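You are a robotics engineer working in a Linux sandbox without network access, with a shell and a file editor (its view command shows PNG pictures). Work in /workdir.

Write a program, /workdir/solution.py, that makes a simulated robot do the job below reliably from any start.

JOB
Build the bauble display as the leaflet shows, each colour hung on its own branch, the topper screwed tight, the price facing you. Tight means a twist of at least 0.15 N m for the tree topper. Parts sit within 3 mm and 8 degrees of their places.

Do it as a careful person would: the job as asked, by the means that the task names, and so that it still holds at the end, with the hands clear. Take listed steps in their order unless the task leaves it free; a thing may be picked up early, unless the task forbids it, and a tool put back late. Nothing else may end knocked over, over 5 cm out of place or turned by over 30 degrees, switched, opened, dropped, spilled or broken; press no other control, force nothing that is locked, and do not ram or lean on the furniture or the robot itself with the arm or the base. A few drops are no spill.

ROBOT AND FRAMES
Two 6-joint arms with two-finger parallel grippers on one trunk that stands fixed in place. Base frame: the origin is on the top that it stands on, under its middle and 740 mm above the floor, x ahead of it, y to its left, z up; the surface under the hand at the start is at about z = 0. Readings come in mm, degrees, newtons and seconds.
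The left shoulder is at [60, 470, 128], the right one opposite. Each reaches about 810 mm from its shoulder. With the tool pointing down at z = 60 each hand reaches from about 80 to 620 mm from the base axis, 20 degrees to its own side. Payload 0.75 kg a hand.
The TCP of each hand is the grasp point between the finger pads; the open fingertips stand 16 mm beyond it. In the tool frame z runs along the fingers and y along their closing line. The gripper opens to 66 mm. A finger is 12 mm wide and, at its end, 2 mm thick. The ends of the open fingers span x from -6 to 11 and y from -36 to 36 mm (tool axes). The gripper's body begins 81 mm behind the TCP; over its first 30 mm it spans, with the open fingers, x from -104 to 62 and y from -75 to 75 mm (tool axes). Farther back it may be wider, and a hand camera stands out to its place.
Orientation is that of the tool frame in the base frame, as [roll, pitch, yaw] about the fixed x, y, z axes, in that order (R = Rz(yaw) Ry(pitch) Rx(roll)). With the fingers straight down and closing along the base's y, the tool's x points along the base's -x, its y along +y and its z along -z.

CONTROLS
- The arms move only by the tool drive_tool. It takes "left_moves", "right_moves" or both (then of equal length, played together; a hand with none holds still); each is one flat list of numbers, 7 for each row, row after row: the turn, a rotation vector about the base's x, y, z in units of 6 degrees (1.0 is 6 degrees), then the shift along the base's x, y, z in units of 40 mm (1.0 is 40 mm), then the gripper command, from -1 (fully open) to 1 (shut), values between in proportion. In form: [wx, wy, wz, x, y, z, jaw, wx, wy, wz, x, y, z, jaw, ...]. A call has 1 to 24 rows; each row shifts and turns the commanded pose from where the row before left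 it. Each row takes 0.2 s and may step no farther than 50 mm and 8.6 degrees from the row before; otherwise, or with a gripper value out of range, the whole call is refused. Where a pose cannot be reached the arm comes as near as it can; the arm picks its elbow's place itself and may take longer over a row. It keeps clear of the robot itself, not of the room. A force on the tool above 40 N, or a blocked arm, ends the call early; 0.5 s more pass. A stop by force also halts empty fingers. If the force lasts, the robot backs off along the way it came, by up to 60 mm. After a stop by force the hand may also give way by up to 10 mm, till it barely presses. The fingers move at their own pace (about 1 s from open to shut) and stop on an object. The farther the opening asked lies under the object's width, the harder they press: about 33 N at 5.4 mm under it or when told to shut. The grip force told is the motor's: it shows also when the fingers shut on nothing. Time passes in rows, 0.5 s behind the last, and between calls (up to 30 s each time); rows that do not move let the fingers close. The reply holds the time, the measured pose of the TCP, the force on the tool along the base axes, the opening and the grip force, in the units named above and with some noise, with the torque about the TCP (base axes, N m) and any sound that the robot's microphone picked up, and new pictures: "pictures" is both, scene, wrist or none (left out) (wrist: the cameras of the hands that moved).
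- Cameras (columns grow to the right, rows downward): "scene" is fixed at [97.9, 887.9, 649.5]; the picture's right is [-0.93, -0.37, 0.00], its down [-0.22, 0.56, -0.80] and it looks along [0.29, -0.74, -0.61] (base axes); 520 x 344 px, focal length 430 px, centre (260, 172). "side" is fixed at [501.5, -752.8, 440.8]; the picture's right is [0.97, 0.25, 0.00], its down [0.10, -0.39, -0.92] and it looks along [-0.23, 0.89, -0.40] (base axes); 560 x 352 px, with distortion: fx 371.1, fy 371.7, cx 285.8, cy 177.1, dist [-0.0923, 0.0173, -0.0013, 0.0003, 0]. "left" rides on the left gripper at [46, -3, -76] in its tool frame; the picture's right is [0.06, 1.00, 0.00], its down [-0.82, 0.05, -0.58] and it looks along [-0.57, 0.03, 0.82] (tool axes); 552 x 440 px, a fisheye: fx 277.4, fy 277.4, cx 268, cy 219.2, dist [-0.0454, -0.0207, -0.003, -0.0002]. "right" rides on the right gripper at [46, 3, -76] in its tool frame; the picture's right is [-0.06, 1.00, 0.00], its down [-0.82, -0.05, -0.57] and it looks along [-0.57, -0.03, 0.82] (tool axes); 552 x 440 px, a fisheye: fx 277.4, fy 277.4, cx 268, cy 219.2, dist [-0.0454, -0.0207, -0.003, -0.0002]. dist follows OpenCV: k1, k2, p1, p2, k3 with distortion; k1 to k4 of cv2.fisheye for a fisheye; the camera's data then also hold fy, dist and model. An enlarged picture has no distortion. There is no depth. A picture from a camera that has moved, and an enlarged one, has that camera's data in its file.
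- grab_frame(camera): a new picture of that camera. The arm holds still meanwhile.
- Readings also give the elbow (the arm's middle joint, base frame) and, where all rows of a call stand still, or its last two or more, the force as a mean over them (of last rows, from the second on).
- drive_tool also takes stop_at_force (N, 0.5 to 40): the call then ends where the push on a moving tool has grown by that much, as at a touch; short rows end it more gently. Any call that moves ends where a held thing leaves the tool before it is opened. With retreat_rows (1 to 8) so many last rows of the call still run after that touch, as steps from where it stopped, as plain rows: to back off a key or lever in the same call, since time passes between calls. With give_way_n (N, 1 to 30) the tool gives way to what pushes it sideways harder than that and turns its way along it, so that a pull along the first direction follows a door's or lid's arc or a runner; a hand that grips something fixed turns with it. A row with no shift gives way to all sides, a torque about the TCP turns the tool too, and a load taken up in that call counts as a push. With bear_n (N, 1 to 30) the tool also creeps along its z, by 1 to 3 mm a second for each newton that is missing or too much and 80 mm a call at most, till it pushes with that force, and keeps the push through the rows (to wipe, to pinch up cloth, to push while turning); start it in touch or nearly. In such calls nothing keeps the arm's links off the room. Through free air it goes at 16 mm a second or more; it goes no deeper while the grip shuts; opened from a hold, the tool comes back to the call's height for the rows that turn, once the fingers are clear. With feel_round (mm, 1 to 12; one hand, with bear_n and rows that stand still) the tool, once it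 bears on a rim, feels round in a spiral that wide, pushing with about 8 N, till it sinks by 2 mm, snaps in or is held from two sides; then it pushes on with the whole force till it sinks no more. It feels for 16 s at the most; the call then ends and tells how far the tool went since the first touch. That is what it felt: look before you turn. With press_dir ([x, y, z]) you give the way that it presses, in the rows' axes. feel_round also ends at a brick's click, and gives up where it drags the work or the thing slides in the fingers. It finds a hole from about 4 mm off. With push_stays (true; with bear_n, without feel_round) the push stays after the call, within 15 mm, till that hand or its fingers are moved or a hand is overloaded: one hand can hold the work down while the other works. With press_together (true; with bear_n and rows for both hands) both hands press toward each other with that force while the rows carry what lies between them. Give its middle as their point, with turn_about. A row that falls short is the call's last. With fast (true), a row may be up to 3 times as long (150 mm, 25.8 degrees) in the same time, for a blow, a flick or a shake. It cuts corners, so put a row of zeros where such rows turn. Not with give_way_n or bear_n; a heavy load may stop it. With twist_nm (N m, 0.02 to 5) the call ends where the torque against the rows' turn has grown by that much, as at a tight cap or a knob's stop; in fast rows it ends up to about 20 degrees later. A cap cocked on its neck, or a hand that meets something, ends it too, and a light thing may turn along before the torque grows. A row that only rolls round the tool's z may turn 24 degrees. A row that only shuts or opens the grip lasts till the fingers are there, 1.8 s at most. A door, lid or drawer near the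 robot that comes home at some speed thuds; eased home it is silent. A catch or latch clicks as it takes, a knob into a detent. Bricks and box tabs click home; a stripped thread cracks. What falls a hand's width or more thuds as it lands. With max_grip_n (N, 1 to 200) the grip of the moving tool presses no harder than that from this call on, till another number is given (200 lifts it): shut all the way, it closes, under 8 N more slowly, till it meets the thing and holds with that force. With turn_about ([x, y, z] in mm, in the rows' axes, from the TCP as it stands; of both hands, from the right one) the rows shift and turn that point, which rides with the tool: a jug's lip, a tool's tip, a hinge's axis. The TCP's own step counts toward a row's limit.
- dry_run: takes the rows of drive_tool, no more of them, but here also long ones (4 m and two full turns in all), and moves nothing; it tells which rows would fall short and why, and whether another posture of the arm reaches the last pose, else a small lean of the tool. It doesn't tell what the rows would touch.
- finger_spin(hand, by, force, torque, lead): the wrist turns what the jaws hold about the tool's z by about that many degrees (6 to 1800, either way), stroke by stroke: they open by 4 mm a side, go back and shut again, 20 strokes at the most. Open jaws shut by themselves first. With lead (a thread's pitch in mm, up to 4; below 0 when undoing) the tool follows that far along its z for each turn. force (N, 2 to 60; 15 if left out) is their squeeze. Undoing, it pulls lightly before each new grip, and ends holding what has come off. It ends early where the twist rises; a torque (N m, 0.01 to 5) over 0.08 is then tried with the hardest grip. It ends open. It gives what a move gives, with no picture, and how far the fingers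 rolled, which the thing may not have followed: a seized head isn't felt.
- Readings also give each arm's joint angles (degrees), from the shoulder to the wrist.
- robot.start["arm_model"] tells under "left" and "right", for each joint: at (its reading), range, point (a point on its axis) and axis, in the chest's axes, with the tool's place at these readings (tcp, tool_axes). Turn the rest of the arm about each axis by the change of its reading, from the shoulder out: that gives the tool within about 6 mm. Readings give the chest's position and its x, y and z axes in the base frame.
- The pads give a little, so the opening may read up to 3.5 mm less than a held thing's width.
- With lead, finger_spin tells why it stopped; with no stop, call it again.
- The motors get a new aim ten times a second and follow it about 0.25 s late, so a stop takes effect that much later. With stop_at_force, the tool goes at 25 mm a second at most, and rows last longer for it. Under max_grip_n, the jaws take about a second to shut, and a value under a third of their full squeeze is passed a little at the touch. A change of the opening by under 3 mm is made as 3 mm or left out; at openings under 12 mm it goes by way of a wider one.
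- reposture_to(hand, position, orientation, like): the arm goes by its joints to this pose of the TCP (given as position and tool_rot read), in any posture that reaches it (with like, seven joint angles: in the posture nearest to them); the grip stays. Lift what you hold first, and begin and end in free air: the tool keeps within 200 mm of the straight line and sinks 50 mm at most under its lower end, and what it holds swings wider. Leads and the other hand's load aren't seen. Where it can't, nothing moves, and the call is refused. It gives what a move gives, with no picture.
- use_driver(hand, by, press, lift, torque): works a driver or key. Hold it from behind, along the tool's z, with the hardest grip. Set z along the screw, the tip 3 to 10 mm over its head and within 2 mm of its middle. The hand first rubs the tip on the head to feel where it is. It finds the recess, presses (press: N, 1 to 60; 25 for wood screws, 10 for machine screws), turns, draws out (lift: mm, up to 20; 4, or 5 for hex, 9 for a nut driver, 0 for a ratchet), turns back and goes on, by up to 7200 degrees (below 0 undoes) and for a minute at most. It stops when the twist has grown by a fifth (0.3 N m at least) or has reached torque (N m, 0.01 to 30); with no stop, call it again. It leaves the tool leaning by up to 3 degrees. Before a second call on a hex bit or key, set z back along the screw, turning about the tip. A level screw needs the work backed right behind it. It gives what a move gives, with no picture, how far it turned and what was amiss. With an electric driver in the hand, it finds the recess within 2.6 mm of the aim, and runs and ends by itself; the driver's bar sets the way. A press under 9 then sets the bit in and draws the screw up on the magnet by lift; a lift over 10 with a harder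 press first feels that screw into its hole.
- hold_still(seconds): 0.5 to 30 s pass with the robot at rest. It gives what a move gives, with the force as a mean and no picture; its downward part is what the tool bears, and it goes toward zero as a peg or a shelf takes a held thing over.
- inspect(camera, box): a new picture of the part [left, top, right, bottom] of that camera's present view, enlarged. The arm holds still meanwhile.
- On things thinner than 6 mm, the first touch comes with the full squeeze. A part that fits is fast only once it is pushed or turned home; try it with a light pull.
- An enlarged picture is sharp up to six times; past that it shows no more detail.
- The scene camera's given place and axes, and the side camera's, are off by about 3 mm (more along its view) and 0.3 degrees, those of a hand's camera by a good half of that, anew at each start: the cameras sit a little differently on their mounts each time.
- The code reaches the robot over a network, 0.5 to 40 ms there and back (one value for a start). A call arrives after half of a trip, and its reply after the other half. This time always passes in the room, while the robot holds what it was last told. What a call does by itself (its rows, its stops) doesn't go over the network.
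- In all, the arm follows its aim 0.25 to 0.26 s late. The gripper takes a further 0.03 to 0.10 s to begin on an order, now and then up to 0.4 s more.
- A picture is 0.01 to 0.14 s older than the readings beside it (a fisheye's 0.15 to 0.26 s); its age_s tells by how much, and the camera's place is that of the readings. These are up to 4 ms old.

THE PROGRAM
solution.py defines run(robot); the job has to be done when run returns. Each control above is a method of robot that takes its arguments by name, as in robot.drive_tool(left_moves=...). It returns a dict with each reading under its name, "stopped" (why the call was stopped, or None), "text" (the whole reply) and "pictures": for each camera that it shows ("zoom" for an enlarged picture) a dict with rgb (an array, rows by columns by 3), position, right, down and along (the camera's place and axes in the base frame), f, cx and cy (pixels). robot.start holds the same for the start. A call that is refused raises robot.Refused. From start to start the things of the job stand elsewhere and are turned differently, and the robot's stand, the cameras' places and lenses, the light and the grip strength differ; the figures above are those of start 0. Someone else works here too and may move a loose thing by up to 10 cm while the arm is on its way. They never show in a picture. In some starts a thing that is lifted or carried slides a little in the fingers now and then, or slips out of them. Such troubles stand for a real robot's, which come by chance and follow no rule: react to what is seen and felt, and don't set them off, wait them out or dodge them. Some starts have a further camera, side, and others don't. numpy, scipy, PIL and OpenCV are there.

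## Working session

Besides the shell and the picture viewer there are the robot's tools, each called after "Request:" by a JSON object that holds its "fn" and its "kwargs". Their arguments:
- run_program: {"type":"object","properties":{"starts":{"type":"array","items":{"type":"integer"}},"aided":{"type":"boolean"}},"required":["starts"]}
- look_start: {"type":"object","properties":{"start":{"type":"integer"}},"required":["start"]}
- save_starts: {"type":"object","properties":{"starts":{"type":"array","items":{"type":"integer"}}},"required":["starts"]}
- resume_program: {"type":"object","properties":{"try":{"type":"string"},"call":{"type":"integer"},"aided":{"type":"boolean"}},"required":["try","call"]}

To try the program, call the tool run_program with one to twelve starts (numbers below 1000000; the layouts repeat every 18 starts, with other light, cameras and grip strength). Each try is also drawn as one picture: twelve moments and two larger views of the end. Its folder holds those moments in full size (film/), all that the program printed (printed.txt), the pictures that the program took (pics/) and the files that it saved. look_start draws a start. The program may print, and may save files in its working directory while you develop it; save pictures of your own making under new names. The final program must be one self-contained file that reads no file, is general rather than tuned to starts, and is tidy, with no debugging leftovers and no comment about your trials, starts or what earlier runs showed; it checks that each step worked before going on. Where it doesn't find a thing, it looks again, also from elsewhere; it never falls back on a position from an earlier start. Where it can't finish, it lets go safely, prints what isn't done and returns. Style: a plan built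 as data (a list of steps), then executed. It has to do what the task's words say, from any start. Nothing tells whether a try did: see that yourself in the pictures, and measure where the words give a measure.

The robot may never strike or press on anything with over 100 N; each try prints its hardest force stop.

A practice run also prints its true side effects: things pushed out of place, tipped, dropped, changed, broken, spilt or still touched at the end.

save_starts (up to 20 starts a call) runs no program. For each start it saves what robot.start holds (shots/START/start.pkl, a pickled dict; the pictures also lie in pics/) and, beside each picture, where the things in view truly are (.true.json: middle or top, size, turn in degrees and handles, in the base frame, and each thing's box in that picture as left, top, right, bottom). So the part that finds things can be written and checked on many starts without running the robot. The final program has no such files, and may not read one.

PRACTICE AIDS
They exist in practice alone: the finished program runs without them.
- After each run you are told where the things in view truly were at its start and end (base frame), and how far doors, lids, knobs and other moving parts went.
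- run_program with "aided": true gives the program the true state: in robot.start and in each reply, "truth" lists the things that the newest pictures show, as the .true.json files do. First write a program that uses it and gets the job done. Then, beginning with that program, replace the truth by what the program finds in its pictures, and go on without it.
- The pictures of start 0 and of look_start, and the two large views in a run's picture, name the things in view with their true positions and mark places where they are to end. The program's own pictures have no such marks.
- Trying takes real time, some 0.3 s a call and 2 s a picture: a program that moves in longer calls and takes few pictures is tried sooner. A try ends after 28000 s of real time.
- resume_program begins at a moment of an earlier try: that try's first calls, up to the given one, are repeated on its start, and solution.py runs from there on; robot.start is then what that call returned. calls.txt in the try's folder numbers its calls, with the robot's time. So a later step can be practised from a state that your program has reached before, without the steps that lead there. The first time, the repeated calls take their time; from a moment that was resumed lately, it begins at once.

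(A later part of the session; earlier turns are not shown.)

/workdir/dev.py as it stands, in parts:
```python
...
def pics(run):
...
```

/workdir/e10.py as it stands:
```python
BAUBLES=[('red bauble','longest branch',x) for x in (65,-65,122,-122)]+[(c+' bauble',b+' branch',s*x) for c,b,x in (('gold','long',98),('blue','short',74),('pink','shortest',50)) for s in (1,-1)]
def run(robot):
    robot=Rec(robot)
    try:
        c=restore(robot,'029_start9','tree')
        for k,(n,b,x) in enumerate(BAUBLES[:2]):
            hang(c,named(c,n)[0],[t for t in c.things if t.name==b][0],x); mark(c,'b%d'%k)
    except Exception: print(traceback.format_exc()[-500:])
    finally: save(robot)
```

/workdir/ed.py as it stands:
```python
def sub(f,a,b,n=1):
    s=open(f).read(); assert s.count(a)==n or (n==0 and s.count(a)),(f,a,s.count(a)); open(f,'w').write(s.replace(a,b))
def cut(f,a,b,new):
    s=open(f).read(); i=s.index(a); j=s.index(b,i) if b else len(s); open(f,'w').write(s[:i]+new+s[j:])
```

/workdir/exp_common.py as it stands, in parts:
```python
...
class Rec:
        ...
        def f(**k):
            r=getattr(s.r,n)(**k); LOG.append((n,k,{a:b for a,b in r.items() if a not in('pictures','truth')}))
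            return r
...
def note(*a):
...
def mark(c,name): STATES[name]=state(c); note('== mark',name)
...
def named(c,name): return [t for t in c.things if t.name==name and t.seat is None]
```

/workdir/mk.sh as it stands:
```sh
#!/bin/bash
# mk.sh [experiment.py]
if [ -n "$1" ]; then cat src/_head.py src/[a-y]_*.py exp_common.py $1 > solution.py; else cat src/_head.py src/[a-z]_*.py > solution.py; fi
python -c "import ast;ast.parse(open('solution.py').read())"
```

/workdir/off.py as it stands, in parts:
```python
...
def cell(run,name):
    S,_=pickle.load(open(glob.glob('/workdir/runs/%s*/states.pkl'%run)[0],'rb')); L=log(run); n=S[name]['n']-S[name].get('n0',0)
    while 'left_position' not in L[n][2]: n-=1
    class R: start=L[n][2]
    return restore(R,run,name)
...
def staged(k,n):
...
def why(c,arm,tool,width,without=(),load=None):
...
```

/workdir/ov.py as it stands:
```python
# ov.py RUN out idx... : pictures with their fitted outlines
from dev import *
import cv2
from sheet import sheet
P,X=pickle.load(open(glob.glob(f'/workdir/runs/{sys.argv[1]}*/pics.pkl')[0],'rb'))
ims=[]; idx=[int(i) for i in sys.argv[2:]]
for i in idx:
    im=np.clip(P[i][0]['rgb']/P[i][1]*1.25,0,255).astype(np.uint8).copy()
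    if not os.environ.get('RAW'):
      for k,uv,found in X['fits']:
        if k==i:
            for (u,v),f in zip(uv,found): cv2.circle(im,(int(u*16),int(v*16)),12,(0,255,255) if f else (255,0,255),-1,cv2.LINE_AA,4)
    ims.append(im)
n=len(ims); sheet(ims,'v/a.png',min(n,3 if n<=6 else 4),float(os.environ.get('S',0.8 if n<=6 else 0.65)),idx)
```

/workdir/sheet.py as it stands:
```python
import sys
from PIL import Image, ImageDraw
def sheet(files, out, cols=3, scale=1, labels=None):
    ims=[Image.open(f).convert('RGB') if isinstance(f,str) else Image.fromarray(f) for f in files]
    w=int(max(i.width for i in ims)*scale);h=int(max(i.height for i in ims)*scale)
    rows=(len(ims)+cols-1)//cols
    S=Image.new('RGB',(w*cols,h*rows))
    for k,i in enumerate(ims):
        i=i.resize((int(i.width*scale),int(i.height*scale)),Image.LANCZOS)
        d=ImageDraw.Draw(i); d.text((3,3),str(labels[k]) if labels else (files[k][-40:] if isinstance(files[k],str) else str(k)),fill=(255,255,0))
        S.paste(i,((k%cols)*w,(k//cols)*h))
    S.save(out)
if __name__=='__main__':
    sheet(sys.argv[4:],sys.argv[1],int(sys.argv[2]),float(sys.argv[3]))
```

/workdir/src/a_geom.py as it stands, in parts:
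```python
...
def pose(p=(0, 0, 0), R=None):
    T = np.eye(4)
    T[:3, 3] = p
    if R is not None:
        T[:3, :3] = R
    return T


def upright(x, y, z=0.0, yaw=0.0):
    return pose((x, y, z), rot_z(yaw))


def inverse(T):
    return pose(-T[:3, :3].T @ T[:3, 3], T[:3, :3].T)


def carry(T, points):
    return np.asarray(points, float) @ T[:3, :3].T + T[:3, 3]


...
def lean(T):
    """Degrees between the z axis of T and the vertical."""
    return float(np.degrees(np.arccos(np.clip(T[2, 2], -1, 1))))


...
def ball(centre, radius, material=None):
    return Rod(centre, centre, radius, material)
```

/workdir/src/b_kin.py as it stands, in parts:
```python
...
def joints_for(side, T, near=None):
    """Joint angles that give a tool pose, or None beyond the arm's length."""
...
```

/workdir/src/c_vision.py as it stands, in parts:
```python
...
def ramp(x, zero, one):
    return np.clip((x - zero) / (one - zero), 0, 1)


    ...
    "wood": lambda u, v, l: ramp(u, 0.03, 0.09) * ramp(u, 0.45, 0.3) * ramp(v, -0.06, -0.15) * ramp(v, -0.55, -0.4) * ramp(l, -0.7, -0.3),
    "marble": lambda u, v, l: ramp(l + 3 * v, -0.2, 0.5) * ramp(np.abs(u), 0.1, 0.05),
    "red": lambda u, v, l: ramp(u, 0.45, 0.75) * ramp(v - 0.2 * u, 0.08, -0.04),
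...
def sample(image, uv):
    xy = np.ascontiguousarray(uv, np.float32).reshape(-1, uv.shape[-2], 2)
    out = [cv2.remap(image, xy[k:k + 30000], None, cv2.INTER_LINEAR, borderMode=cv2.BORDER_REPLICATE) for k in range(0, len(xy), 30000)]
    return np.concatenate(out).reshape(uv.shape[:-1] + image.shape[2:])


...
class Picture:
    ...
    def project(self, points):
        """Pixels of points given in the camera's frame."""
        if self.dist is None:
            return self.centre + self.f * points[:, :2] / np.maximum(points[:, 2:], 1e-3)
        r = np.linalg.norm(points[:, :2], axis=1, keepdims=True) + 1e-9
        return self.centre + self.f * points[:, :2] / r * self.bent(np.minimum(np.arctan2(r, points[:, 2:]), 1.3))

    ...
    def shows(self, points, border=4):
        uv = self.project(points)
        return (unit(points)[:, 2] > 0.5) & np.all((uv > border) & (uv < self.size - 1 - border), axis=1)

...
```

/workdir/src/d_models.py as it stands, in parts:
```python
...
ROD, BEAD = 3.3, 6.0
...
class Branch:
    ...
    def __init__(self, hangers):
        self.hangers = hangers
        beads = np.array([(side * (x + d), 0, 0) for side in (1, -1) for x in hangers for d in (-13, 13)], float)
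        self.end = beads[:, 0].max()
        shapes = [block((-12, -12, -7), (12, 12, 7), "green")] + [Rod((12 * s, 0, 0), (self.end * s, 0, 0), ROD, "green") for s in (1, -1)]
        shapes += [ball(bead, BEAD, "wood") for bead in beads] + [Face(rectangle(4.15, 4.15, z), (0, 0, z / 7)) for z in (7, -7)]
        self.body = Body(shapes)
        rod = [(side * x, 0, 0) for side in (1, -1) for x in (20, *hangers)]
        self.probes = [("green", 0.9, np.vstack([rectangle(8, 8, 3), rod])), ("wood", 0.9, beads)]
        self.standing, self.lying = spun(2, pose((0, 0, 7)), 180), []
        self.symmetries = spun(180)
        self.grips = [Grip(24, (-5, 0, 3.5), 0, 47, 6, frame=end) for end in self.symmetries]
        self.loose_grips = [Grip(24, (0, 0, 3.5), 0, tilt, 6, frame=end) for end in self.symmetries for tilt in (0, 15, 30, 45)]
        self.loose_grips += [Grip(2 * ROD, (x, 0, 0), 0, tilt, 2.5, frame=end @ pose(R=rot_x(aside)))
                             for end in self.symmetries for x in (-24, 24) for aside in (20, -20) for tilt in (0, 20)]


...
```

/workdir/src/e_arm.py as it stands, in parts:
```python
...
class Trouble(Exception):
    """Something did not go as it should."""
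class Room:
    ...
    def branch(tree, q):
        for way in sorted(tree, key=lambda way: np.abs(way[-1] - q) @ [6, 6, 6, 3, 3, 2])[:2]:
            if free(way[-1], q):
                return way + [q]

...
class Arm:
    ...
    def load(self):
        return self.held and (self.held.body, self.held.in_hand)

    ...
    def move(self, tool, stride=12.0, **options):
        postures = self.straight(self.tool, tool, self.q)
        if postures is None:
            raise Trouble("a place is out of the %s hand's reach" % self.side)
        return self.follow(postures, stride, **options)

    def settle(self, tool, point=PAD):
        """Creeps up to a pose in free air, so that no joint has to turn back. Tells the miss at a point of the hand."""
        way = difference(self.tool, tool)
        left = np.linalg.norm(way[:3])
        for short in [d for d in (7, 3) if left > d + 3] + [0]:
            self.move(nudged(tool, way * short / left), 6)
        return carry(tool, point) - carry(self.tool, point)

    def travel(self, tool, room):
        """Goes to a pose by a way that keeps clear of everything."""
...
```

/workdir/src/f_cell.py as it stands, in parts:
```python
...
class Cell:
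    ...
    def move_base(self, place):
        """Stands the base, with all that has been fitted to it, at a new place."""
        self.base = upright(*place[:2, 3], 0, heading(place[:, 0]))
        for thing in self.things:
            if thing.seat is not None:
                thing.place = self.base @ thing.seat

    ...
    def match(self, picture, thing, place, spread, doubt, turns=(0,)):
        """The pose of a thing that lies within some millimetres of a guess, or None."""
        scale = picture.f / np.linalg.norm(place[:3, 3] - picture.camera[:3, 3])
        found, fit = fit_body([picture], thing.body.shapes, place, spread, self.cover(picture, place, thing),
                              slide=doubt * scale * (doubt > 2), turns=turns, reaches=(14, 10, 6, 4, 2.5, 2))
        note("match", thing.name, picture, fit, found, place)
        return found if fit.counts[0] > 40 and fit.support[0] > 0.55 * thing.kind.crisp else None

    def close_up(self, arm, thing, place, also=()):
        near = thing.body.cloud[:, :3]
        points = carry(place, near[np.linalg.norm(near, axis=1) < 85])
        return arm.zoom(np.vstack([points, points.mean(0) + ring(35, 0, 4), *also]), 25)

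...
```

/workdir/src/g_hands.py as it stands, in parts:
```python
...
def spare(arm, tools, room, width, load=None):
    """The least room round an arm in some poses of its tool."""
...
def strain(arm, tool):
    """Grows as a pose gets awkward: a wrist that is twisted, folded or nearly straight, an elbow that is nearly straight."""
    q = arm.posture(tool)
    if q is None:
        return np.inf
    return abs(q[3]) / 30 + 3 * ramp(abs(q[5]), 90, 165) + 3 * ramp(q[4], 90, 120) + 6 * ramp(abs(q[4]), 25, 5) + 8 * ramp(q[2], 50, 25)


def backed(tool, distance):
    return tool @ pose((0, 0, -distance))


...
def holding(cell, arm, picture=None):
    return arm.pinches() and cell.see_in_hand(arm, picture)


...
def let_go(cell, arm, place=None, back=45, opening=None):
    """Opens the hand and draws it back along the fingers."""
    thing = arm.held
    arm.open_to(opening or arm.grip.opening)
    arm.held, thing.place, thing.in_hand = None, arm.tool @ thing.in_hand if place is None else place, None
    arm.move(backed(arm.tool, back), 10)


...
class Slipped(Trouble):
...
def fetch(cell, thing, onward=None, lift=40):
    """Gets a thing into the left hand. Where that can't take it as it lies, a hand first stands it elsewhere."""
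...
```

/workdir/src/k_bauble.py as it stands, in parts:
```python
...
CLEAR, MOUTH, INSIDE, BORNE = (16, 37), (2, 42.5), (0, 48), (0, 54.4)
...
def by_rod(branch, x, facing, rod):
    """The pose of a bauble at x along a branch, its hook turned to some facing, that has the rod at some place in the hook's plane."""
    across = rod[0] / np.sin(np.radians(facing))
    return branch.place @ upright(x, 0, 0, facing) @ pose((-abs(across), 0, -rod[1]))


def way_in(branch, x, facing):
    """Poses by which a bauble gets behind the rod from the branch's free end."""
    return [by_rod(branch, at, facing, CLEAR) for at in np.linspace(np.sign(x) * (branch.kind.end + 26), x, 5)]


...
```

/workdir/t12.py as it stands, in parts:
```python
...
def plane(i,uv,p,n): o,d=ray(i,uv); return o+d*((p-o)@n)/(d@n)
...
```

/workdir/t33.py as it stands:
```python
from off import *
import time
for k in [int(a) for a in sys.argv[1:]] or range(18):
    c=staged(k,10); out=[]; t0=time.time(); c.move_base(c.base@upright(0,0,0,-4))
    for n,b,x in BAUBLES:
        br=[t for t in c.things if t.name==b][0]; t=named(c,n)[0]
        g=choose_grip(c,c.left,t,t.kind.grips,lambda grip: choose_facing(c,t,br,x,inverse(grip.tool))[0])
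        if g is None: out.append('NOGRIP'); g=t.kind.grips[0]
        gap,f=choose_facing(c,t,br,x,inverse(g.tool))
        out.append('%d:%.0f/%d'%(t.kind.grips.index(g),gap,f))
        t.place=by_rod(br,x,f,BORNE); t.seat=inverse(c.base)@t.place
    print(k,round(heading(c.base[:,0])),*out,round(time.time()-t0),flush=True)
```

Request:
{"fn": "resume_program", "kwargs": {"try": "029_start9", "call": 695}}

```text
start 9: the program ran to its end; ended at 1152 s after 82 calls; force stops 0; side effects: none; picture: runs/030_start9/film.png
truly, at the start (base frame, mm): marble base middle [356.0, 136.0, 141.0], turned -94.0 degrees; long sleeve middle [446.0, -6.0, 38.0], turned -89.0 degrees; longest branch middle [407.0, -261.0, 7.0], turned 5.0 degrees; hooked bauble middle [278.0, 467.0, 47.0], turned -94.0 degrees; hooked bauble middle [333.0, 403.0, 47.0], turned -94.0 degrees; hooked bauble middle [328.0, 343.0, 47.0], turned -94.0 degrees; hooked bauble middle [457.0, 453.0, 47.0], turned -94.0 degrees; short sleeve middle [194.0, 213.0, 18.0], turned -110.0 degrees; long branch middle [315.0, -177.0, 7.0], turned -10.0 degrees; hooked bauble middle [269.0, 348.0, 47.0], turned -94.0 degrees; hooked bauble middle [398.0, 458.0, 47.0], turned -94.0 degrees; short sleeve middle [192.0, 168.0, 18.0], turned -110.0 degrees; short branch middle [360.0, -91.0, 7.0], turned 1.0 degrees; hooked bauble middle [338.0, 463.0, 47.0], turned -94.0 degrees; hooked bauble middle [388.0, 338.0, 47.0], turned -94.0 degrees; short sleeve middle [287.0, 267.0, 18.0], turned -86.0 degrees
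truly, at the end (base frame, mm): marble base middle [358.0, 137.0, 141.0], turned -97.0 degrees; long sleeve middle [359.0, 136.0, 68.0], turned -171.0 degrees; longest branch middle [358.0, 136.0, 112.0], turned 83.0 degrees; hooked bauble middle [278.0, 467.0, 47.0], turned -94.0 degrees; hooked bauble middle [350.0, 69.0, 78.0], turned 12.0 degrees; hooked bauble middle [366.0, 203.0, 78.0], turned -23.0 degrees; hooked bauble middle [457.0, 453.0, 47.0], turned -94.0 degrees; short sleeve middle [358.0, 137.0, 237.0], turned 168.0 degrees; long branch middle [358.0, 136.0, 162.0], turned 172.0 degrees; hooked bauble middle [268.0, 348.0, 47.0], turned -94.0 degrees; hooked bauble middle [397.0, 458.0, 47.0], turned -94.0 degrees; short sleeve middle [359.0, 136.0, 187.0], turned 161.0 degrees; short branch middle [358.0, 136.0, 212.0], turned -100.0 degrees; hooked bauble middle [337.0, 463.0, 47.0], turned -94.0 degrees; hooked bauble middle [388.0, 338.0, 47.0], turned -94.0 degrees; short sleeve middle [359.0, 136.0, 137.0], turned -168.0 degrees
```

```bash
cd /workdir && cat runs/030_start9/notes.txt; cat runs/030_start9/printed.txt
```

```text
698 match red bauble pic2 sup 0.61/233 [-1.4 -2.2 -1.9 -0.0 0.2 -0.1]
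701 match red bauble pic3 sup 0.64/257 [0.0 0.0 0.3 -0.0 0.1 1.5]
705 take red bauble [-0.3 0.3 1.0] 1.1
708 match red bauble pic4 sup 0.59/203 [-0.1 1.5 1.1 1.7 -0.3 -0.1]
708 == mark held
708 dry re 5 70
715 match red bauble pic5 sup 0.76/71 [-1.1 0.6 1.4 0.4 0.7 0.0]
715 match longest branch pic5 sup 0.73/137 [2.5 1.3 0.8 -0.0 0.1 4.7]
718 match red bauble pic6 sup 0.62/136 [3.1 -1.3 -1.9 -1.0 -2.4 0.0]
718 match longest branch pic6 sup 0.75/257 [-3.6 0.6 1.4 0.3 0.0 0.3]
718 == mark prehook
721 hook [-0.9 0.8 2.6]
723 match red bauble pic7 sup 0.57/181 [0.2 -0.1 -0.9 0.1 0.0 0.0]
723 match longest branch pic7 sup 0.72/159 [-0.0 0.1 0.2 -0.0 -0.3 0.2]
724 hook [-0.8 2.4 -1.4]
726 match red bauble pic8 sup 0.59/182 [0.2 0.1 0.0 0.2 -0.0 0.0]
726 match longest branch pic8 sup 0.72/158 [-0.1 0.2 0.0 -0.0 -0.2 0.3]
730 match red bauble pic9 sup 0.59/204 [2.2 0.6 0.0 -0.8 -1.6 1.9]
730 match longest branch pic9 sup 0.81/254 [0.6 -0.5 -0.5 -0.0 -0.3 0.4]
730 hung [-1.2 -1.7 0.5 0.2 1.5 1.5]
732 match red bauble pic10 sup 0.58/207 [2.4 0.5 -0.2 -0.7 -1.3 1.9]
732 match longest branch pic10 sup 0.80/254 [0.5 -0.5 -0.4 -0.0 -0.3 0.3]
732 hung [-1.3 -1.7 0.2 0.2 1.1 1.6]
734 match red bauble pic11 sup 0.58/204 [2.2 0.6 -0.1 -0.7 -1.3 1.9]
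734 match longest branch pic11 sup 0.78/254 [0.5 -0.5 -0.5 -0.0 -0.3 0.3]
734 hung [-1.1 -1.7 0.4 0.2 1.1 1.6]
734 == mark b0
740 match red bauble pic12 sup 0.71/234 [-0.1 -0.4 0.6 -0.1 -0.1 -0.3]
743 match red bauble pic13 sup 0.69/258 [-0.3 -0.2 0.0 -0.0 -0.1 1.6]
748 take red bauble [0.5 0.4 0.7] 0.8
751 match red bauble pic14 sup 0.64/203 [0.6 -0.7 -0.1 -0.8 -0.4 0.1]
751 == mark held
751 dry re 5 110
757 match red bauble pic15 sup 0.54/97 [1.7 0.5 -0.7 0.4 -1.4 0.0]
757 match longest branch pic15 sup 0.83/171 [3.0 -0.7 -1.9 -0.2 0.1 -0.4]
760 match red bauble pic16 sup 0.63/145 [0.5 -0.2 -1.0 -0.1 -0.5 0.0]
760 match longest branch pic16 sup 0.73/264 [-0.9 -0.5 0.8 -0.1 0.0 -0.3]
760 == mark prehook
763 hook [0.9 -0.8 -0.3]
765 match red bauble pic17 sup 0.65/181 [-0.1 -0.0 -0.3 -0.4 1.7 -0.0]
765 match longest branch pic17 sup 0.78/255 [-0.0 0.1 -0.6 -0.2 0.2 0.1]
767 hook [1.2 -0.5 0.6]
769 match red bauble pic18 sup 0.63/199 [0.2 0.0 -0.2 -0.3 0.6 0.0]
769 match longest branch pic18 sup 0.76/158 [0.2 0.2 -0.7 -0.1 -0.0 0.1]
773 match red bauble pic19 sup 0.51/202 [0.2 -3.6 0.0 -0.5 1.3 -1.4]
773 match longest branch pic19 sup 0.83/282 [-0.6 -0.9 -0.6 -0.2 -0.2 0.7]
773 hung [0.7 2.3 0.4 -0.1 -1.5 -2.0]
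775 match red bauble pic20 sup 0.55/202 [0.0 -3.8 0.3 -0.5 0.7 -1.0]
775 match longest branch pic20 sup 0.83/282 [-0.6 -0.9 -0.6 -0.2 -0.2 0.6]
775 hung [0.9 2.5 0.7 0.1 -0.9 -1.7]
777 match red bauble pic21 sup 0.56/203 [0.1 -3.8 0.3 -0.5 0.5 -0.9]
777 match longest branch pic21 sup 0.83/282 [-0.6 -0.9 -0.6 -0.2 -0.2 0.6]
777 hung [0.8 2.5 0.7 0.2 -0.7 -1.5]
777 == mark b1
```

```bash
cd /workdir && S=0.7 python ov.py 030 3 4 5 6 7 8 9 16 18 19
```

```text
(no output)
```

View /workdir/v/a.png

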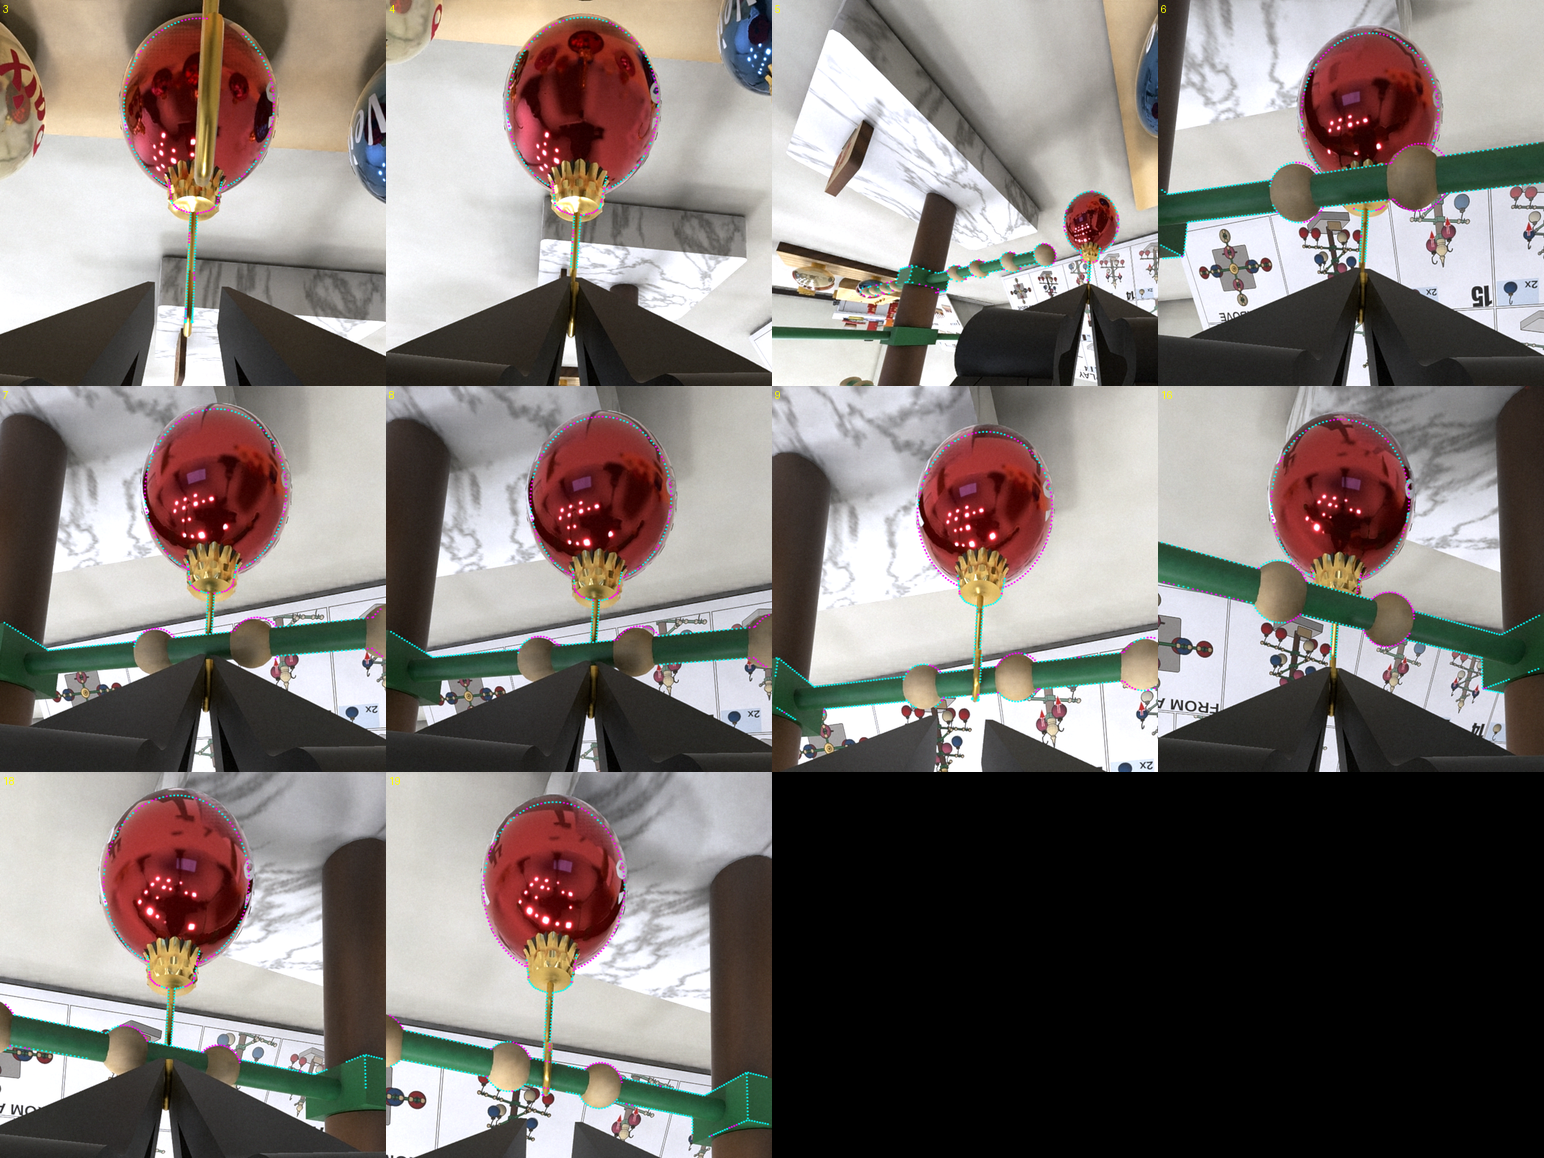

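View /workdir/runs/030_start9/film.png

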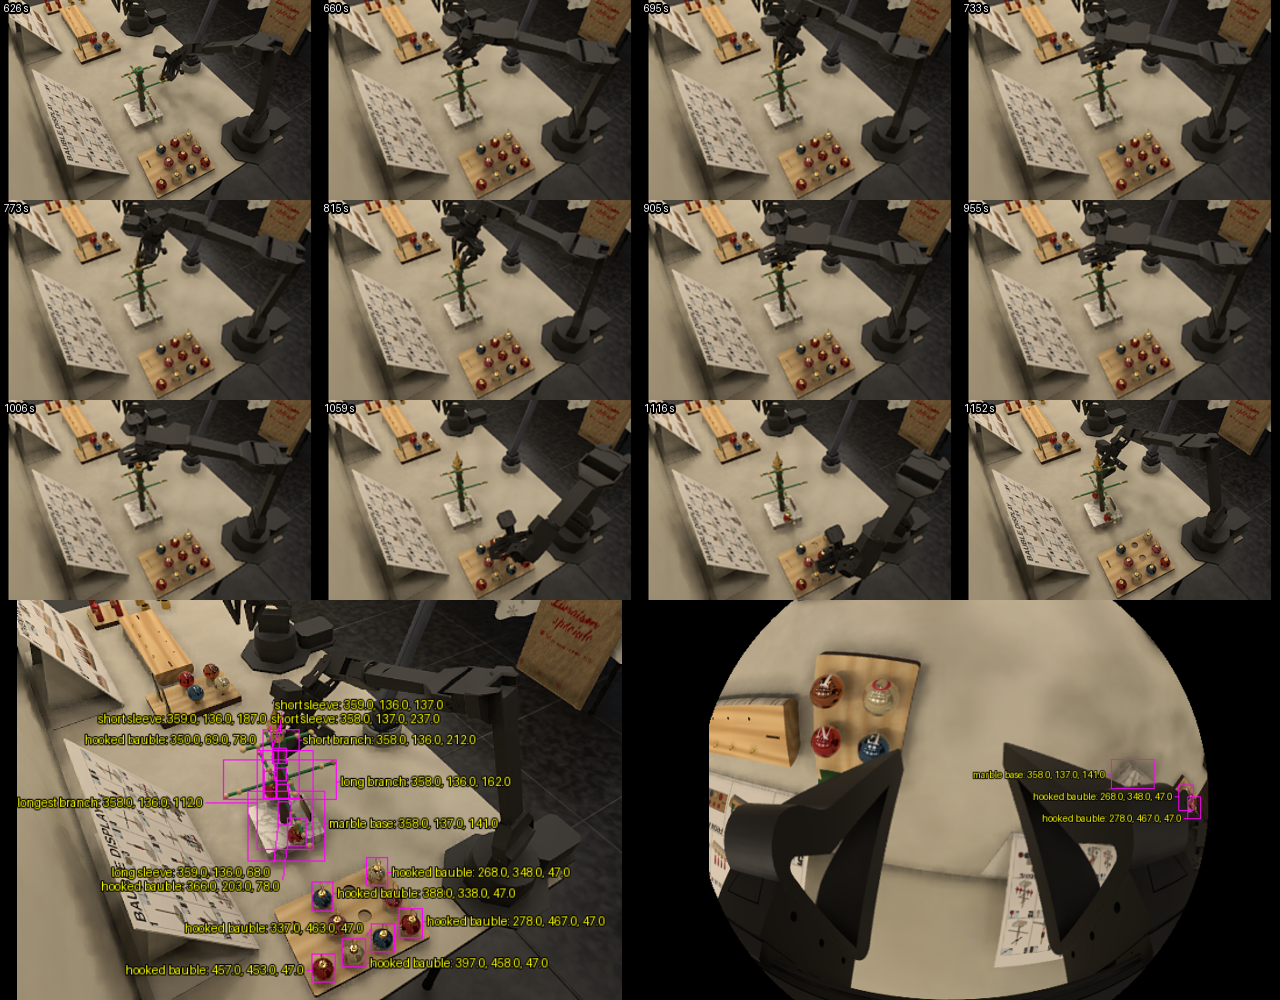

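```bash
cd /workdir && ls runs/030_start9 runs/030_start9/film; python - <<'E'
import json
T=json.load(open('shots/9/pics/000_scene.true.json'))
print(json.dumps(T)[:1500])
E
```

```text
runs/030_start9:
calls.txt
film
film.png
log.pkl
notes.txt
pics
pics.pkl
printed.txt
solution.py
states.pkl

runs/030_start9/film:
00_626s.png
01_660s.png
02_695s.png
03_733s.png
04_773s.png
05_815s.png
06_905s.png
07_955s.png
08_1006s.png
09_1059s.png
10_1116s.png
11_1152s.png
{"time_s": 0.0, "things": [{"name": "marble base", "centre": [356.0, 136.0, 141.0], "size": [130.0, 130.0, 283.0], "yaw": -94.0, "tilt": 0, "foot_top_z": [0.0, 283.0], "box": [198, 142, 265, 224]}, {"name": "long sleeve", "centre": [446.0, -6.0, 38.0], "size": [22.0, 22.0, 75.0], "yaw": -89.0, "tilt": 0, "foot_top_z": [0.0, 75.0], "box": [168, 152, 181, 177]}, {"name": "longest branch", "centre": [407.0, -261.0, 7.0], "size": [282.0, 24.0, 14.0], "yaw": 5.0, "tilt": 0, "foot_top_z": [0.0, 14.0], "box": [111, 93, 195, 132]}, {"name": "hooked bauble", "centre": [278.0, 467.0, 47.0], "size": [40.0, 40.0, 80.0], "yaw": -94.0, "tilt": 0, "foot_top_z": [7.0, 87.0], "box": [328, 265, 347, 290]}, {"name": "hooked bauble", "centre": [333.0, 403.0, 47.0], "size": [40.0, 40.0, 80.0], "yaw": -94.0, "tilt": 0, "foot_top_z": [7.0, 87.0], "box": [290, 254, 309, 278]}, {"name": "hooked bauble", "centre": [328.0, 343.0, 47.0], "size": [40.0, 40.0, 80.0], "yaw": -94.0, "tilt": 0, "foot_top_z": [7.0, 87.0], "box": [277, 232, 295, 256]}, {"name": "hooked bauble", "centre": [457.0, 453.0, 47.0], "size": [40.0, 40.0, 80.0], "yaw": -94.0, "tilt": 0, "foot_top_z": [7.0, 87.0], "box": [253, 304, 273, 329]}, {"name": "short sleeve", "centre": [194.0, 213.0, 18.0], "size": [22.0, 22.0, 36.0], "yaw": -110.0, "tilt": 0, "foot_top_z": [0.0, 36.0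], "box": [297, 178, 306, 193]}, {"name": "long branch", "centre": [315.0, -177.0, 7.0], "size": [234.0, 24.0, 14.0], "yaw": -10.0, "tilt": 0, "foot_top_z": [0.0, 
```

```bash
cd /workdir && export OMP_NUM_THREADS=1 OPENBLAS_NUM_THREADS=1 && cat > t35.py <<'E'
from off import *
P,X=pics('030')
c=cell('030','prehook')
br=[t for t in c.things if t.name=='longest branch'][0]
np.set_printoptions(precision=2)
for i in (6,7,9,16,18,19):
    p=P[i]
    for b in [s for s in br.body.shapes if s.material=='wood']:
        pt=carry(inverse(p.camera)@br.place,b.a[None])
        if p.shows(pt)[0]:
            uv=p.project(pt)[0]; r=p.f*6/pt[0,2]
            print(i,b.a[0],uv.round(),round(r),[np.array([float(sample(f.astype(np.float32),(uv+[0,dy*r])[None,None])[0,0]) for f in p.features]) for dy in (-1.25,-0.85,0,0.85)])
E
python t35.py
```

```text
6 52.0 [203. 278.] 38 [array([ 0.  , -0.01,  0.07]), array([ 0.15, -0.24, -0.74]), array([ 0.13, -0.2 , -0.6 ]), array([ 0.13, -0.27, -0.78])]
6 78.0 [369. 258.] 42 [array([ 0.89, -0.14, -1.44]), array([ 0.17, -0.28, -0.74]), array([ 0.12, -0.22, -0.75]), array([ 0.15, -0.31, -0.97])]
7 52.0 [226. 380.] 32 [array([ 0.02,  0.02, -0.73]), array([ 0.14, -0.25, -0.9 ]), array([ 0.12, -0.18, -0.75]), array([ 0.09, -0.15, -0.67])]
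7 78.0 [363. 368.] 34 [array([-0.  ,  0.04,  0.08]), array([ 0.2 , -0.36, -0.9 ]), array([ 0.13, -0.2 , -0.75]), array([ 0.14, -0.28, -0.71])]
9 52.0 [220. 432.] 30 [array([ 0.01, -0.03, -0.05]), array([ 0.15, -0.21, -0.72]), array([ 0.12, -0.18, -0.24]), array([ 0.12, -0.23, -0.12])]
9 78.0 [351. 419.] 32 [array([ 0.01, -0.01, -0.79]), array([ 0.18, -0.3 , -0.76]), array([ 0.12, -0.2 , -0.23]), array([ 0.14, -0.28, -0.1 ])]
9 109.0 [530. 402.] 35 [array([-0.01,  0.04,  0.08]), array([ 0.12, -0.2 , -0.56]), array([ 0.11, -0.17, -0.19]), array([ 0.09, -0.2 ,  0.03])]
16 -52.0 [328. 334.] 37 [array([ 0.01, -0.04, -0.03]), array([ 0.16, -0.32, -0.64]), array([ 0.12, -0.21, -0.55]), array([ 0.13, -0.27, -0.8 ])]
16 -78.0 [173. 295.] 41 [array([ 0.01, -0.01,  0.07]), array([ 0.14, -0.23, -0.56]), array([ 0.15, -0.22, -0.44]), array([ 0.15, -0.25, -0.52])]
18 -52.0 [310. 426.] 32 [array([-0.06,  0.06, -0.25]), array([ 0.15, -0.31, -0.8 ]), array([ 0.12, -0.26, -0.78]), array([ 0.04, -0.  , -1.21])]
18 -78.0 [177. 401.] 35 [array([-0.  ,  0.06,  0.18]), array([ 0.12, -0.22, -0.62]), array([ 0.14, -0.22, -0.42]), array([ 0.13, -0.23, -0.99])]
19 -52.0 [310. 451.] 31 [array([0.  , 0.04, 0.1 ]), array([ 0.17, -0.3 , -0.62]), array([ 0.12, -0.21, -0.13]), array([ 0.13, -0.24, -0.11])]
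19 -78.0 [181. 423.] 34 [array([ 0.01, -0.01, -0.74]), array([ 0.13, -0.22, -0.61]), array([ 0.16, -0.23, -0.23]), array([ 0.13, -0.27, -0.02])]
```

```bash
cd /workdir && export OMP_NUM_THREADS=1 OPENBLAS_NUM_THREADS=1 && cat > t34.py <<'E'
from off import *
for k,idx in ((7,0),(13,0),(8,0),(16,4)):
    c=staged(k,10); c.move_base(c.base@upright(0,0,0,-4))
    n,b,x=BAUBLES[idx]
    br=[t for t in c.things if t.name==b][0]; t=named(c,n)[0]
    print(k,c.base[:2,3])
    for g in t.kind.grips[::2]:
      for f in (np.array([-70,-80,-90,-100]) if idx==0 else (100,110,120)):
        ws=[p@g.tool for p in way_in(br,x,f)]; h=by_rod(br,x,f,INSIDE)@g.tool
        W=[why(c,c.left,p,2,[t],(t.body,inverse(g.tool))) for p in ws]+[why(c,c.left,p,9,[t,br]) for p in (h,backed(h,28))]
        print(' ',round(180-lean(g.tool)),f,[w if isinstance(w,str) else '%s %.0f'%w[0] for w in W],joints_for('left',ws[0]),joints_for('left',h))
E
python t34.py
```

```text
7 [366. 107.]
  41 -70 ['unreachable', 'unreachable', 'longest branch0/load 5', 'longest branch0/load 6', 'short branch2/f 2', 'short branch2/p 9', 'topper8/p 18'] None [-69.6  35.   66.1  41.3  83.3 -99.2]
  41 -80 ['unreachable', 'longest branch0/load 6', 'longest branch0/load 5', 'short branch2/f 7', 'short branch2/f 5', 'long branch1/p 2', 'shortest branch3/p 9'] None [-69.4  29.8  75.   42.6  74.  -94.3]
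  41 -90 ['short branch2/p 11', 'longest branch0/load 6', 'longest branch0/load 6', 'short branch2/p 4', 'short sleeve7/p 2', 'long branch1/p 4', 'shortest branch3/p -0'] [-70.3  48.2  39.9  39.6  80.5 -76. ] [-68.8  25.2  82.7  43.6  64.7 -88.6]
  41 -100 ['short branch2/p 2', 'short branch2/p 2', 'short branch2/p 4', 'short branch2/p -5', 'short sleeve7/p -6', 'short branch2/p 3', 'shortest branch3/p 1'] [-69.4  41.7  52.1  38.4  69.4 -70.9] [-67.5  21.   89.4  43.8  55.6 -81.7]
  44 -70 ['unreachable', 'unreachable', 'longest branch0/load 5', 'longest branch0/load 6', 'short branch2/f 6', 'long branch1/p 11', 'topper8/p 22'] None [ -70.5   35.5   66.7   44.2   83.7 -101. ]
  44 -80 ['unreachable', 'longest branch0/load 6', 'longest branch0/load 5', 'longest branch0/load 8', 'long branch1/p 8', 'long branch1/p 0', 'long branch1/p 13'] [-71.5  60.   18.6  43.9  94.4 -78.2] [-70.4  30.   76.2  45.9  73.9 -96.8]
  44 -90 ['short branch2/p 14', 'longest branch0/load 6', 'longest branch0/load 6', 'short sleeve7/p 6', 'short sleeve7/p 5', 'long branch1/p -1', 'shortest branch3/p 7'] [-71.1  47.3  43.1  42.9  78.7 -78.7] [-69.8  25.2  84.3  47.4  64.3 -91.9]
  44 -100 ['short branch2/p 4', 'short branch2/p 4', 'short branch2/p 6', 'short branch2/p -3', 'short branch2/p -3', 'long branch1/p -1', 'shortest branch3/p -0'] [-70.2  40.8  55.2  42.2  67.3 -74.2] [-68.5  20.8  91.3  48.4  54.7 -86. ]
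13 [406. 141.]
  41 -70 ['unreachable', 'unreachable', 'longest branch0/load 5', 'longest branch0/load 6', 'short branch2/f 2', 'short branch2/p 9', 'topper8/p 18'] None [ -62.5   38.6   59.6   40.7   88.  -100.3]
  41 -80 ['unreachable', 'longest branch0/load 6', 'longest branch0/load 5', 'short branch2/f 7', 'short branch2/f 5', 'long branch1/p 2', 'shortest branch3/p 9'] None [-62.6  33.   69.5  42.   78.3 -95.8]
  41 -90 ['short branch2/p 11', 'longest branch0/load 6', 'longest branch0/load 6', 'short branch2/p 4', 'short sleeve7/p 2', 'long branch1/p 4', 'shortest branch3/p -0'] [-62.9  56.6  24.   39.7  88.7 -73.9] [-62.1  28.   78.   43.   68.9 -90.4]
  41 -100 ['short branch2/p 2', 'short branch2/p 2', 'short branch2/p 4', 'short branch2/p -5', 'short sleeve7/p -6', 'short branch2/p 3', 'shortest branch3/p 1'] [-62.2  46.5  43.2  38.4  74.9 -71.4] [-61.1  23.7  85.2  43.6  59.7 -84.1]
  44 -70 ['unreachable', 'unreachable', 'longest branch0/load 5', 'longest branch0/load 6', 'short branch2/f 6', 'long branch1/p 11', 'topper8/p 22'] None [ -63.4   39.2   60.1   43.6   88.4 -101.8]
  44 -80 ['unreachable', 'longest branch0/load 6', 'longest branch0/load 5', 'longest branch0/load 8', 'long branch1/p 8', 'long branch1/p 0', 'long branch1/p 13'] None [-63.5  33.3  70.5  45.1  78.4 -98. ]
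  44 -90 ['short branch2/p 14', 'longest branch0/load 6', 'longest branch0/load 6', 'short sleeve7/p 6', 'short sleeve7/p 5', 'long branch1/p -1', 'shortest branch3/p 7'] [-63.7  54.5  29.4  42.9  85.9 -76.9] [-63.1  28.1  79.4  46.6  68.7 -93.4]
  44 -100 ['short branch2/p 4', 'short branch2/p 4', 'short branch2/p 6', 'short branch2/p -3', 'short branch2/p -3', 'long branch1/p -1', 'shortest branch3/p -0'] [-63.   45.4  46.7  42.   72.7 -74.5] [-62.1  23.5  87.   47.8  59.  -88. ]
8 [395. 146.]
  41 -70 ['unreachable', 'longest branch0/load 6', 'longest branch0/load 5', 'longest branch0/load 6', 'short branch2/f 2', 'short branch2/p 9', 'topper8/p 18'] None [ -64.2   32.7   70.1   41.5   81.8 -100.1]
  41 -80 ['longest branch0/f 17', 'longest branch0/load 6', 'longest branch0/load 5', 'short branch2/f 7', 'short branch2/f 5', 'long branch1/p 2', 'shortest branch3/p 9'] [-65.4  53.2  30.5  40.7  90.4 -80.9] [-64.   27.7  78.5  42.9  72.6 -95. ]
  41 -90 ['short branch2/p 11', 'longest branch0/load 6', 'longest branch0/load 6', 'short branch2/p 4', 'short sleeve7/p 2', 'long branch1/p 4', 'shortest branch3/p -0'] [-65.   44.5  46.8  39.9  77.9 -77.9] [-63.3  23.2  85.9  44.   63.5 -89.2]
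  41 -100 ['short branch2/p 2', 'short branch2/p 2', 'short branch2/p 4', 'short branch2/p -5', 'short sleeve7/p -6', 'short branch2/p 3', 'shortest branch3/p 1'] [-64.1  38.8  57.2  38.9  67.4 -72.1] [-62.   19.2  92.3  44.3  54.5 -82.2]
  44 -70 ['unreachable', 'longest branch0/load 6', 'longest branch0/load 5', 'longest branch0/load 6', 'short branch2/f 6', 'long branch1/p 11', 'topper8/p 22'] None [ -65.1   33.2   70.7   44.4   82.2 -102. ]
  44 -80 ['longest branch0/f 17', 'longest branch0/load 6', 'longest branch0/load 5', 'longest branch0/load 8', 'long branch1/p 8', 'long branch1/p 0', 'long branch1/p 13'] [-66.2  52.3  33.6  43.7  88.9 -83. ] [-65.   28.   79.6  46.2  72.7 -97.6]
  44 -90 ['short branch2/p 14', 'longest branch0/load 6', 'longest branch0/load 6', 'short sleeve7/p 6', 'short sleeve7/p 5', 'long branch1/p -1', 'shortest branch3/p 7'] [-65.8  43.9  49.5  43.3  76.4 -80.6] [-64.4  23.2  87.4  47.9  63.2 -92.6]
  44 -100 ['short branch2/p 4', 'short branch2/p 4', 'short branch2/p 6', 'short branch2/p -3', 'short branch2/p -3', 'long branch1/p -1', 'shortest branch3/p -0'] [-64.9  38.1  60.   42.8  65.5 -75.5] [-63.   19.   94.1  48.9  53.7 -86.6]
16 [375. 151.]
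  41 100 ['unreachable', 'shortest branch3/p 3', 'shortest branch3/p 2', 'shortest branch3/p 3', 'topper8/p 2', 'short branch2/p 0', 'topper8/p 14'] None [-29.8  38.4  50.4 -41.   92.3  90.9]
  41 110 ['shortest branch3/p -6', 'shortest branch3/p -6', 'shortest branch3/p -8', 'shortest branch3/p -6', 'shortest branch3/p -5', 'shortest branch3/p -3', 'topper8/p 4'] [-32.6  44.5  37.3 -40.2  89.3  76.7] [-30.   31.9  61.7 -41.   82.   86.4]
  41 120 ['shortest branch3/p -15', 'shortest branch3/p -14', 'shortest branch3/p -16', 'shortest branch3/p -14', 'shortest branch3/p -13', 'shortest branch3/p -12', 'topper8/p -6'] [-33.4  37.5  50.  -38.6  78.1  71.9] [-30.6  26.5  70.8 -40.7  72.3  80.6]
  44 100 ['unreachable', 'shortest branch3/p 3', 'shortest branch3/p 4', 'shortest branch3/p 5', 'shortest branch3/p 3', 'short branch2/p -0', 'short branch2/p 12'] None [-28.9  38.5  51.7 -44.   92.   92.4]
  44 110 ['shortest branch3/p -5', 'shortest branch3/p -4', 'shortest branch3/p -6', 'shortest branch3/p -4', 'shortest branch3/p -4', 'shortest branch3/p -3', 'topper8/p 8'] [-31.7  43.5  40.6 -43.3  87.6  78.9] [-29.   31.8  63.4 -44.2  81.4  88.6]
  44 120 ['shortest branch3/p -14', 'shortest branch3/p -13', 'shortest branch3/p -16', 'shortest branch3/p -13', 'shortest branch3/p -13', 'shortest branch3/p -12', 'topper8/p -2'] [-32.5  36.5  53.1 -42.1  76.2  74.7] [-29.7  26.2  72.8 -44.3  71.3  83.5]
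```

```bash
cd /workdir && export OMP_NUM_THREADS=1 OPENBLAS_NUM_THREADS=1 && cat > src/k_bauble.py <<'E'


# ---------------------------------------------------------------- the baubles

# Places of the rod in the plane of the hook (toward its opening, up): clear of it, in its mouth, in it, and bearing it.
CLEAR, MOUTH, INSIDE, BORNE = (16, 37), (2, 42.5), (0, 48.3), (0, 54.4)
RELEASE, RETREAT = 9.0, 18.0


def by_rod(branch, x, facing, rod):
    """The pose of a bauble at x along a branch, its hook turned to some facing, that has the rod at some place in the hook's plane."""
    return branch.place @ upright(x, 0, 0, facing) @ pose((-rod[0] / abs(np.sin(np.radians(facing))), 0, -rod[1]))


def rod_in_hook(branch, x, place):
    """Where the rod crosses the plane of a bauble's hook: how far from x along the branch, and where in that plane."""
    rod = inverse(place) @ branch.place
    along = -rod[1, 3] / rod[1, 0]
    return along - x, carry(rod, (along, 0, 0))[[0, 2]]


def hanging_way(branch, x, facing, in_hand):
    """The tool's poses that bring a bauble behind the rod from the branch's free end, and those that lead out again."""
    line = np.linspace(np.sign(x) * (branch.kind.end + 20), x, 5)
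    return ([by_rod(branch, at, facing, CLEAR) @ inverse(in_hand) for at in line],
            [backed(by_rod(branch, at, facing, INSIDE) @ inverse(in_hand), RETREAT) for at in line[::-1]])


def choose_facing(cell, thing, branch, x, in_hand):
    """The facing of the hook that leaves most room, with that room."""
    arm, rated = cell.left, []
    room, bare = cell.room(arm, [thing]), cell.room(arm, [thing, branch])
    for side, askew in product((90, -90), (0, 10, -10, 20, -20)):
        inward, outward = hanging_way(branch, x, side + askew, in_hand)
        gap = min(spare(arm, inward, room, 2, (thing.body, in_hand)), spare(arm, [backed(outward[0], -RETREAT)] + outward, bare, RELEASE))
        rated.append((min(gap, 3) - abs(askew) / 8 - strain(arm, inward[-1]) / 4, gap, side + askew))
    return max(rated)[1:]


def sight_branch(cell, thing, branch, x, doubt):
    """Renews the poses of a branch and of the bauble that is held or hung at x, and tells where the rod crosses the hook."""
    arm = cell.left
    place = arm.tool @ thing.in_hand if arm.held else thing.place
    picture = cell.close_up(arm, thing, place, [carry(branch.place, [(x - 25, 0, 0), (x + 25, 0, 0)])])
    if arm.held and not holding(cell, arm, picture):
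        raise Slipped(arm)
    place = arm.tool @ thing.in_hand if arm.held else cell.match(picture, thing, place, [3, 3, 2, 4, 4, 6], 6)
    if place is None:
        raise Trouble("the %s does not hang on the %s" % (thing.name, branch.name))
    found = cell.match(picture, branch, branch.place, [doubt / 2, doubt / 2, 1.5, 0.3, 1, doubt / 4], doubt)
    if found is None:
        raise Trouble("the %s is not where it was" % branch.name)
    branch.place = found
    note("rod", *rod_in_hook(branch, x, place))
    return rod_in_hook(branch, x, place)


def hang(cell, thing, branch, x):
    """Hangs a bauble on a branch, midway between the beads at x."""
    arm = cell.left
    fetch(cell, thing, lambda grip: choose_facing(cell, thing, branch, x, inverse(grip.tool))[0] + 1)
    mark(cell, "held")
    gap, facing = choose_facing(cell, thing, branch, x, thing.in_hand)
    note("dry", thing.name[:2], round(gap), facing)
    if gap < -2:
        raise Slipped(arm)
    arm.travel(hanging_way(branch, x, facing, thing.in_hand)[0][0], cell.room(arm))
    sight_branch(cell, thing, branch, x, 8)
    arm.move(hanging_way(branch, x, facing, thing.in_hand)[0][-1])
    sight_branch(cell, thing, branch, x, 3)
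    arm.settle(by_rod(branch, x, facing, MOUTH) @ inverse(thing.in_hand))
    for _ in range(5):
        miss = arm.settle(by_rod(branch, x, facing, INSIDE) @ inverse(thing.in_hand))
        note("hook", miss @ branch.place[:3, :3])
        astray, rod = sight_branch(cell, thing, branch, x, 2)
        if abs(astray) < 0.7 and np.abs(rod - INSIDE).max() < 2:
            break
    in_hand = thing.in_hand
    let_go(cell, arm, by_rod(branch, x, facing, BORNE), RETREAT, RELEASE)
    sight_branch(cell, thing, branch, x, 2)
    thing.seat = inverse(cell.base) @ thing.place
    arm.move(hanging_way(branch, x, facing, in_hand)[1][-1])
E
python - <<'E'
from ed import *
sub('src/c_vision.py','''    "marble": lambda''','''    "bead": lambda u, v, l: ramp(u, 0.03, 0.09) * ramp(u, 0.45, 0.3) * ramp(v, -0.06, -0.15) * ramp(v, -0.55, -0.4) * ramp(l, -1.6, -1.1),
    "marble": lambda''')
sub('src/d_models.py','ball(bead, BEAD, "wood")','ball(bead, BEAD, "bead")')
sub('e10.py','BAUBLES[:2]','BAUBLES')
E
./mk.sh e10.py; (python t33.py 7 8 13 > /tmp/a.txt & python t33.py 9 15 16 > /tmp/b.txt; wait); cat /tmp/a.txt /tmp/b.txt
```

```text
7 -87 0:2/-90 3:6/-110 0:6/-90 0:6/-90 0:6/90 0:6/90 2:6/-90 2:6/-90 1:6/90 1:6/90 5
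8 -82 0:2/-90 3:6/-110 0:6/-90 0:6/-90 0:6/90 0:6/90 2:6/-90 2:6/-90 1:6/90 1:6/90 5
13 -76 0:2/-90 3:6/-110 0:6/-90 0:6/-90 0:6/90 0:6/90 2:6/-90 2:6/-90 1:6/90 1:6/90 5
9 -98 3:6/-70 3:6/-110 0:6/-90 0:6/-90 0:6/90 0:6/90 2:6/-90 2:6/-90 1:6/90 1:6/90 5
15 -94 0:2/-90 3:6/-110 0:6/-90 0:6/-90 0:6/90 0:6/90 2:6/-90 2:6/-90 1:6/90 1:6/90 4
16 -132 3:6/-70 3:6/-110 0:6/-90 0:6/-90 NOGRIP 0:-7/110 0:6/90 2:6/-90 2:6/-90 1:5/110 1:6/90 5
```

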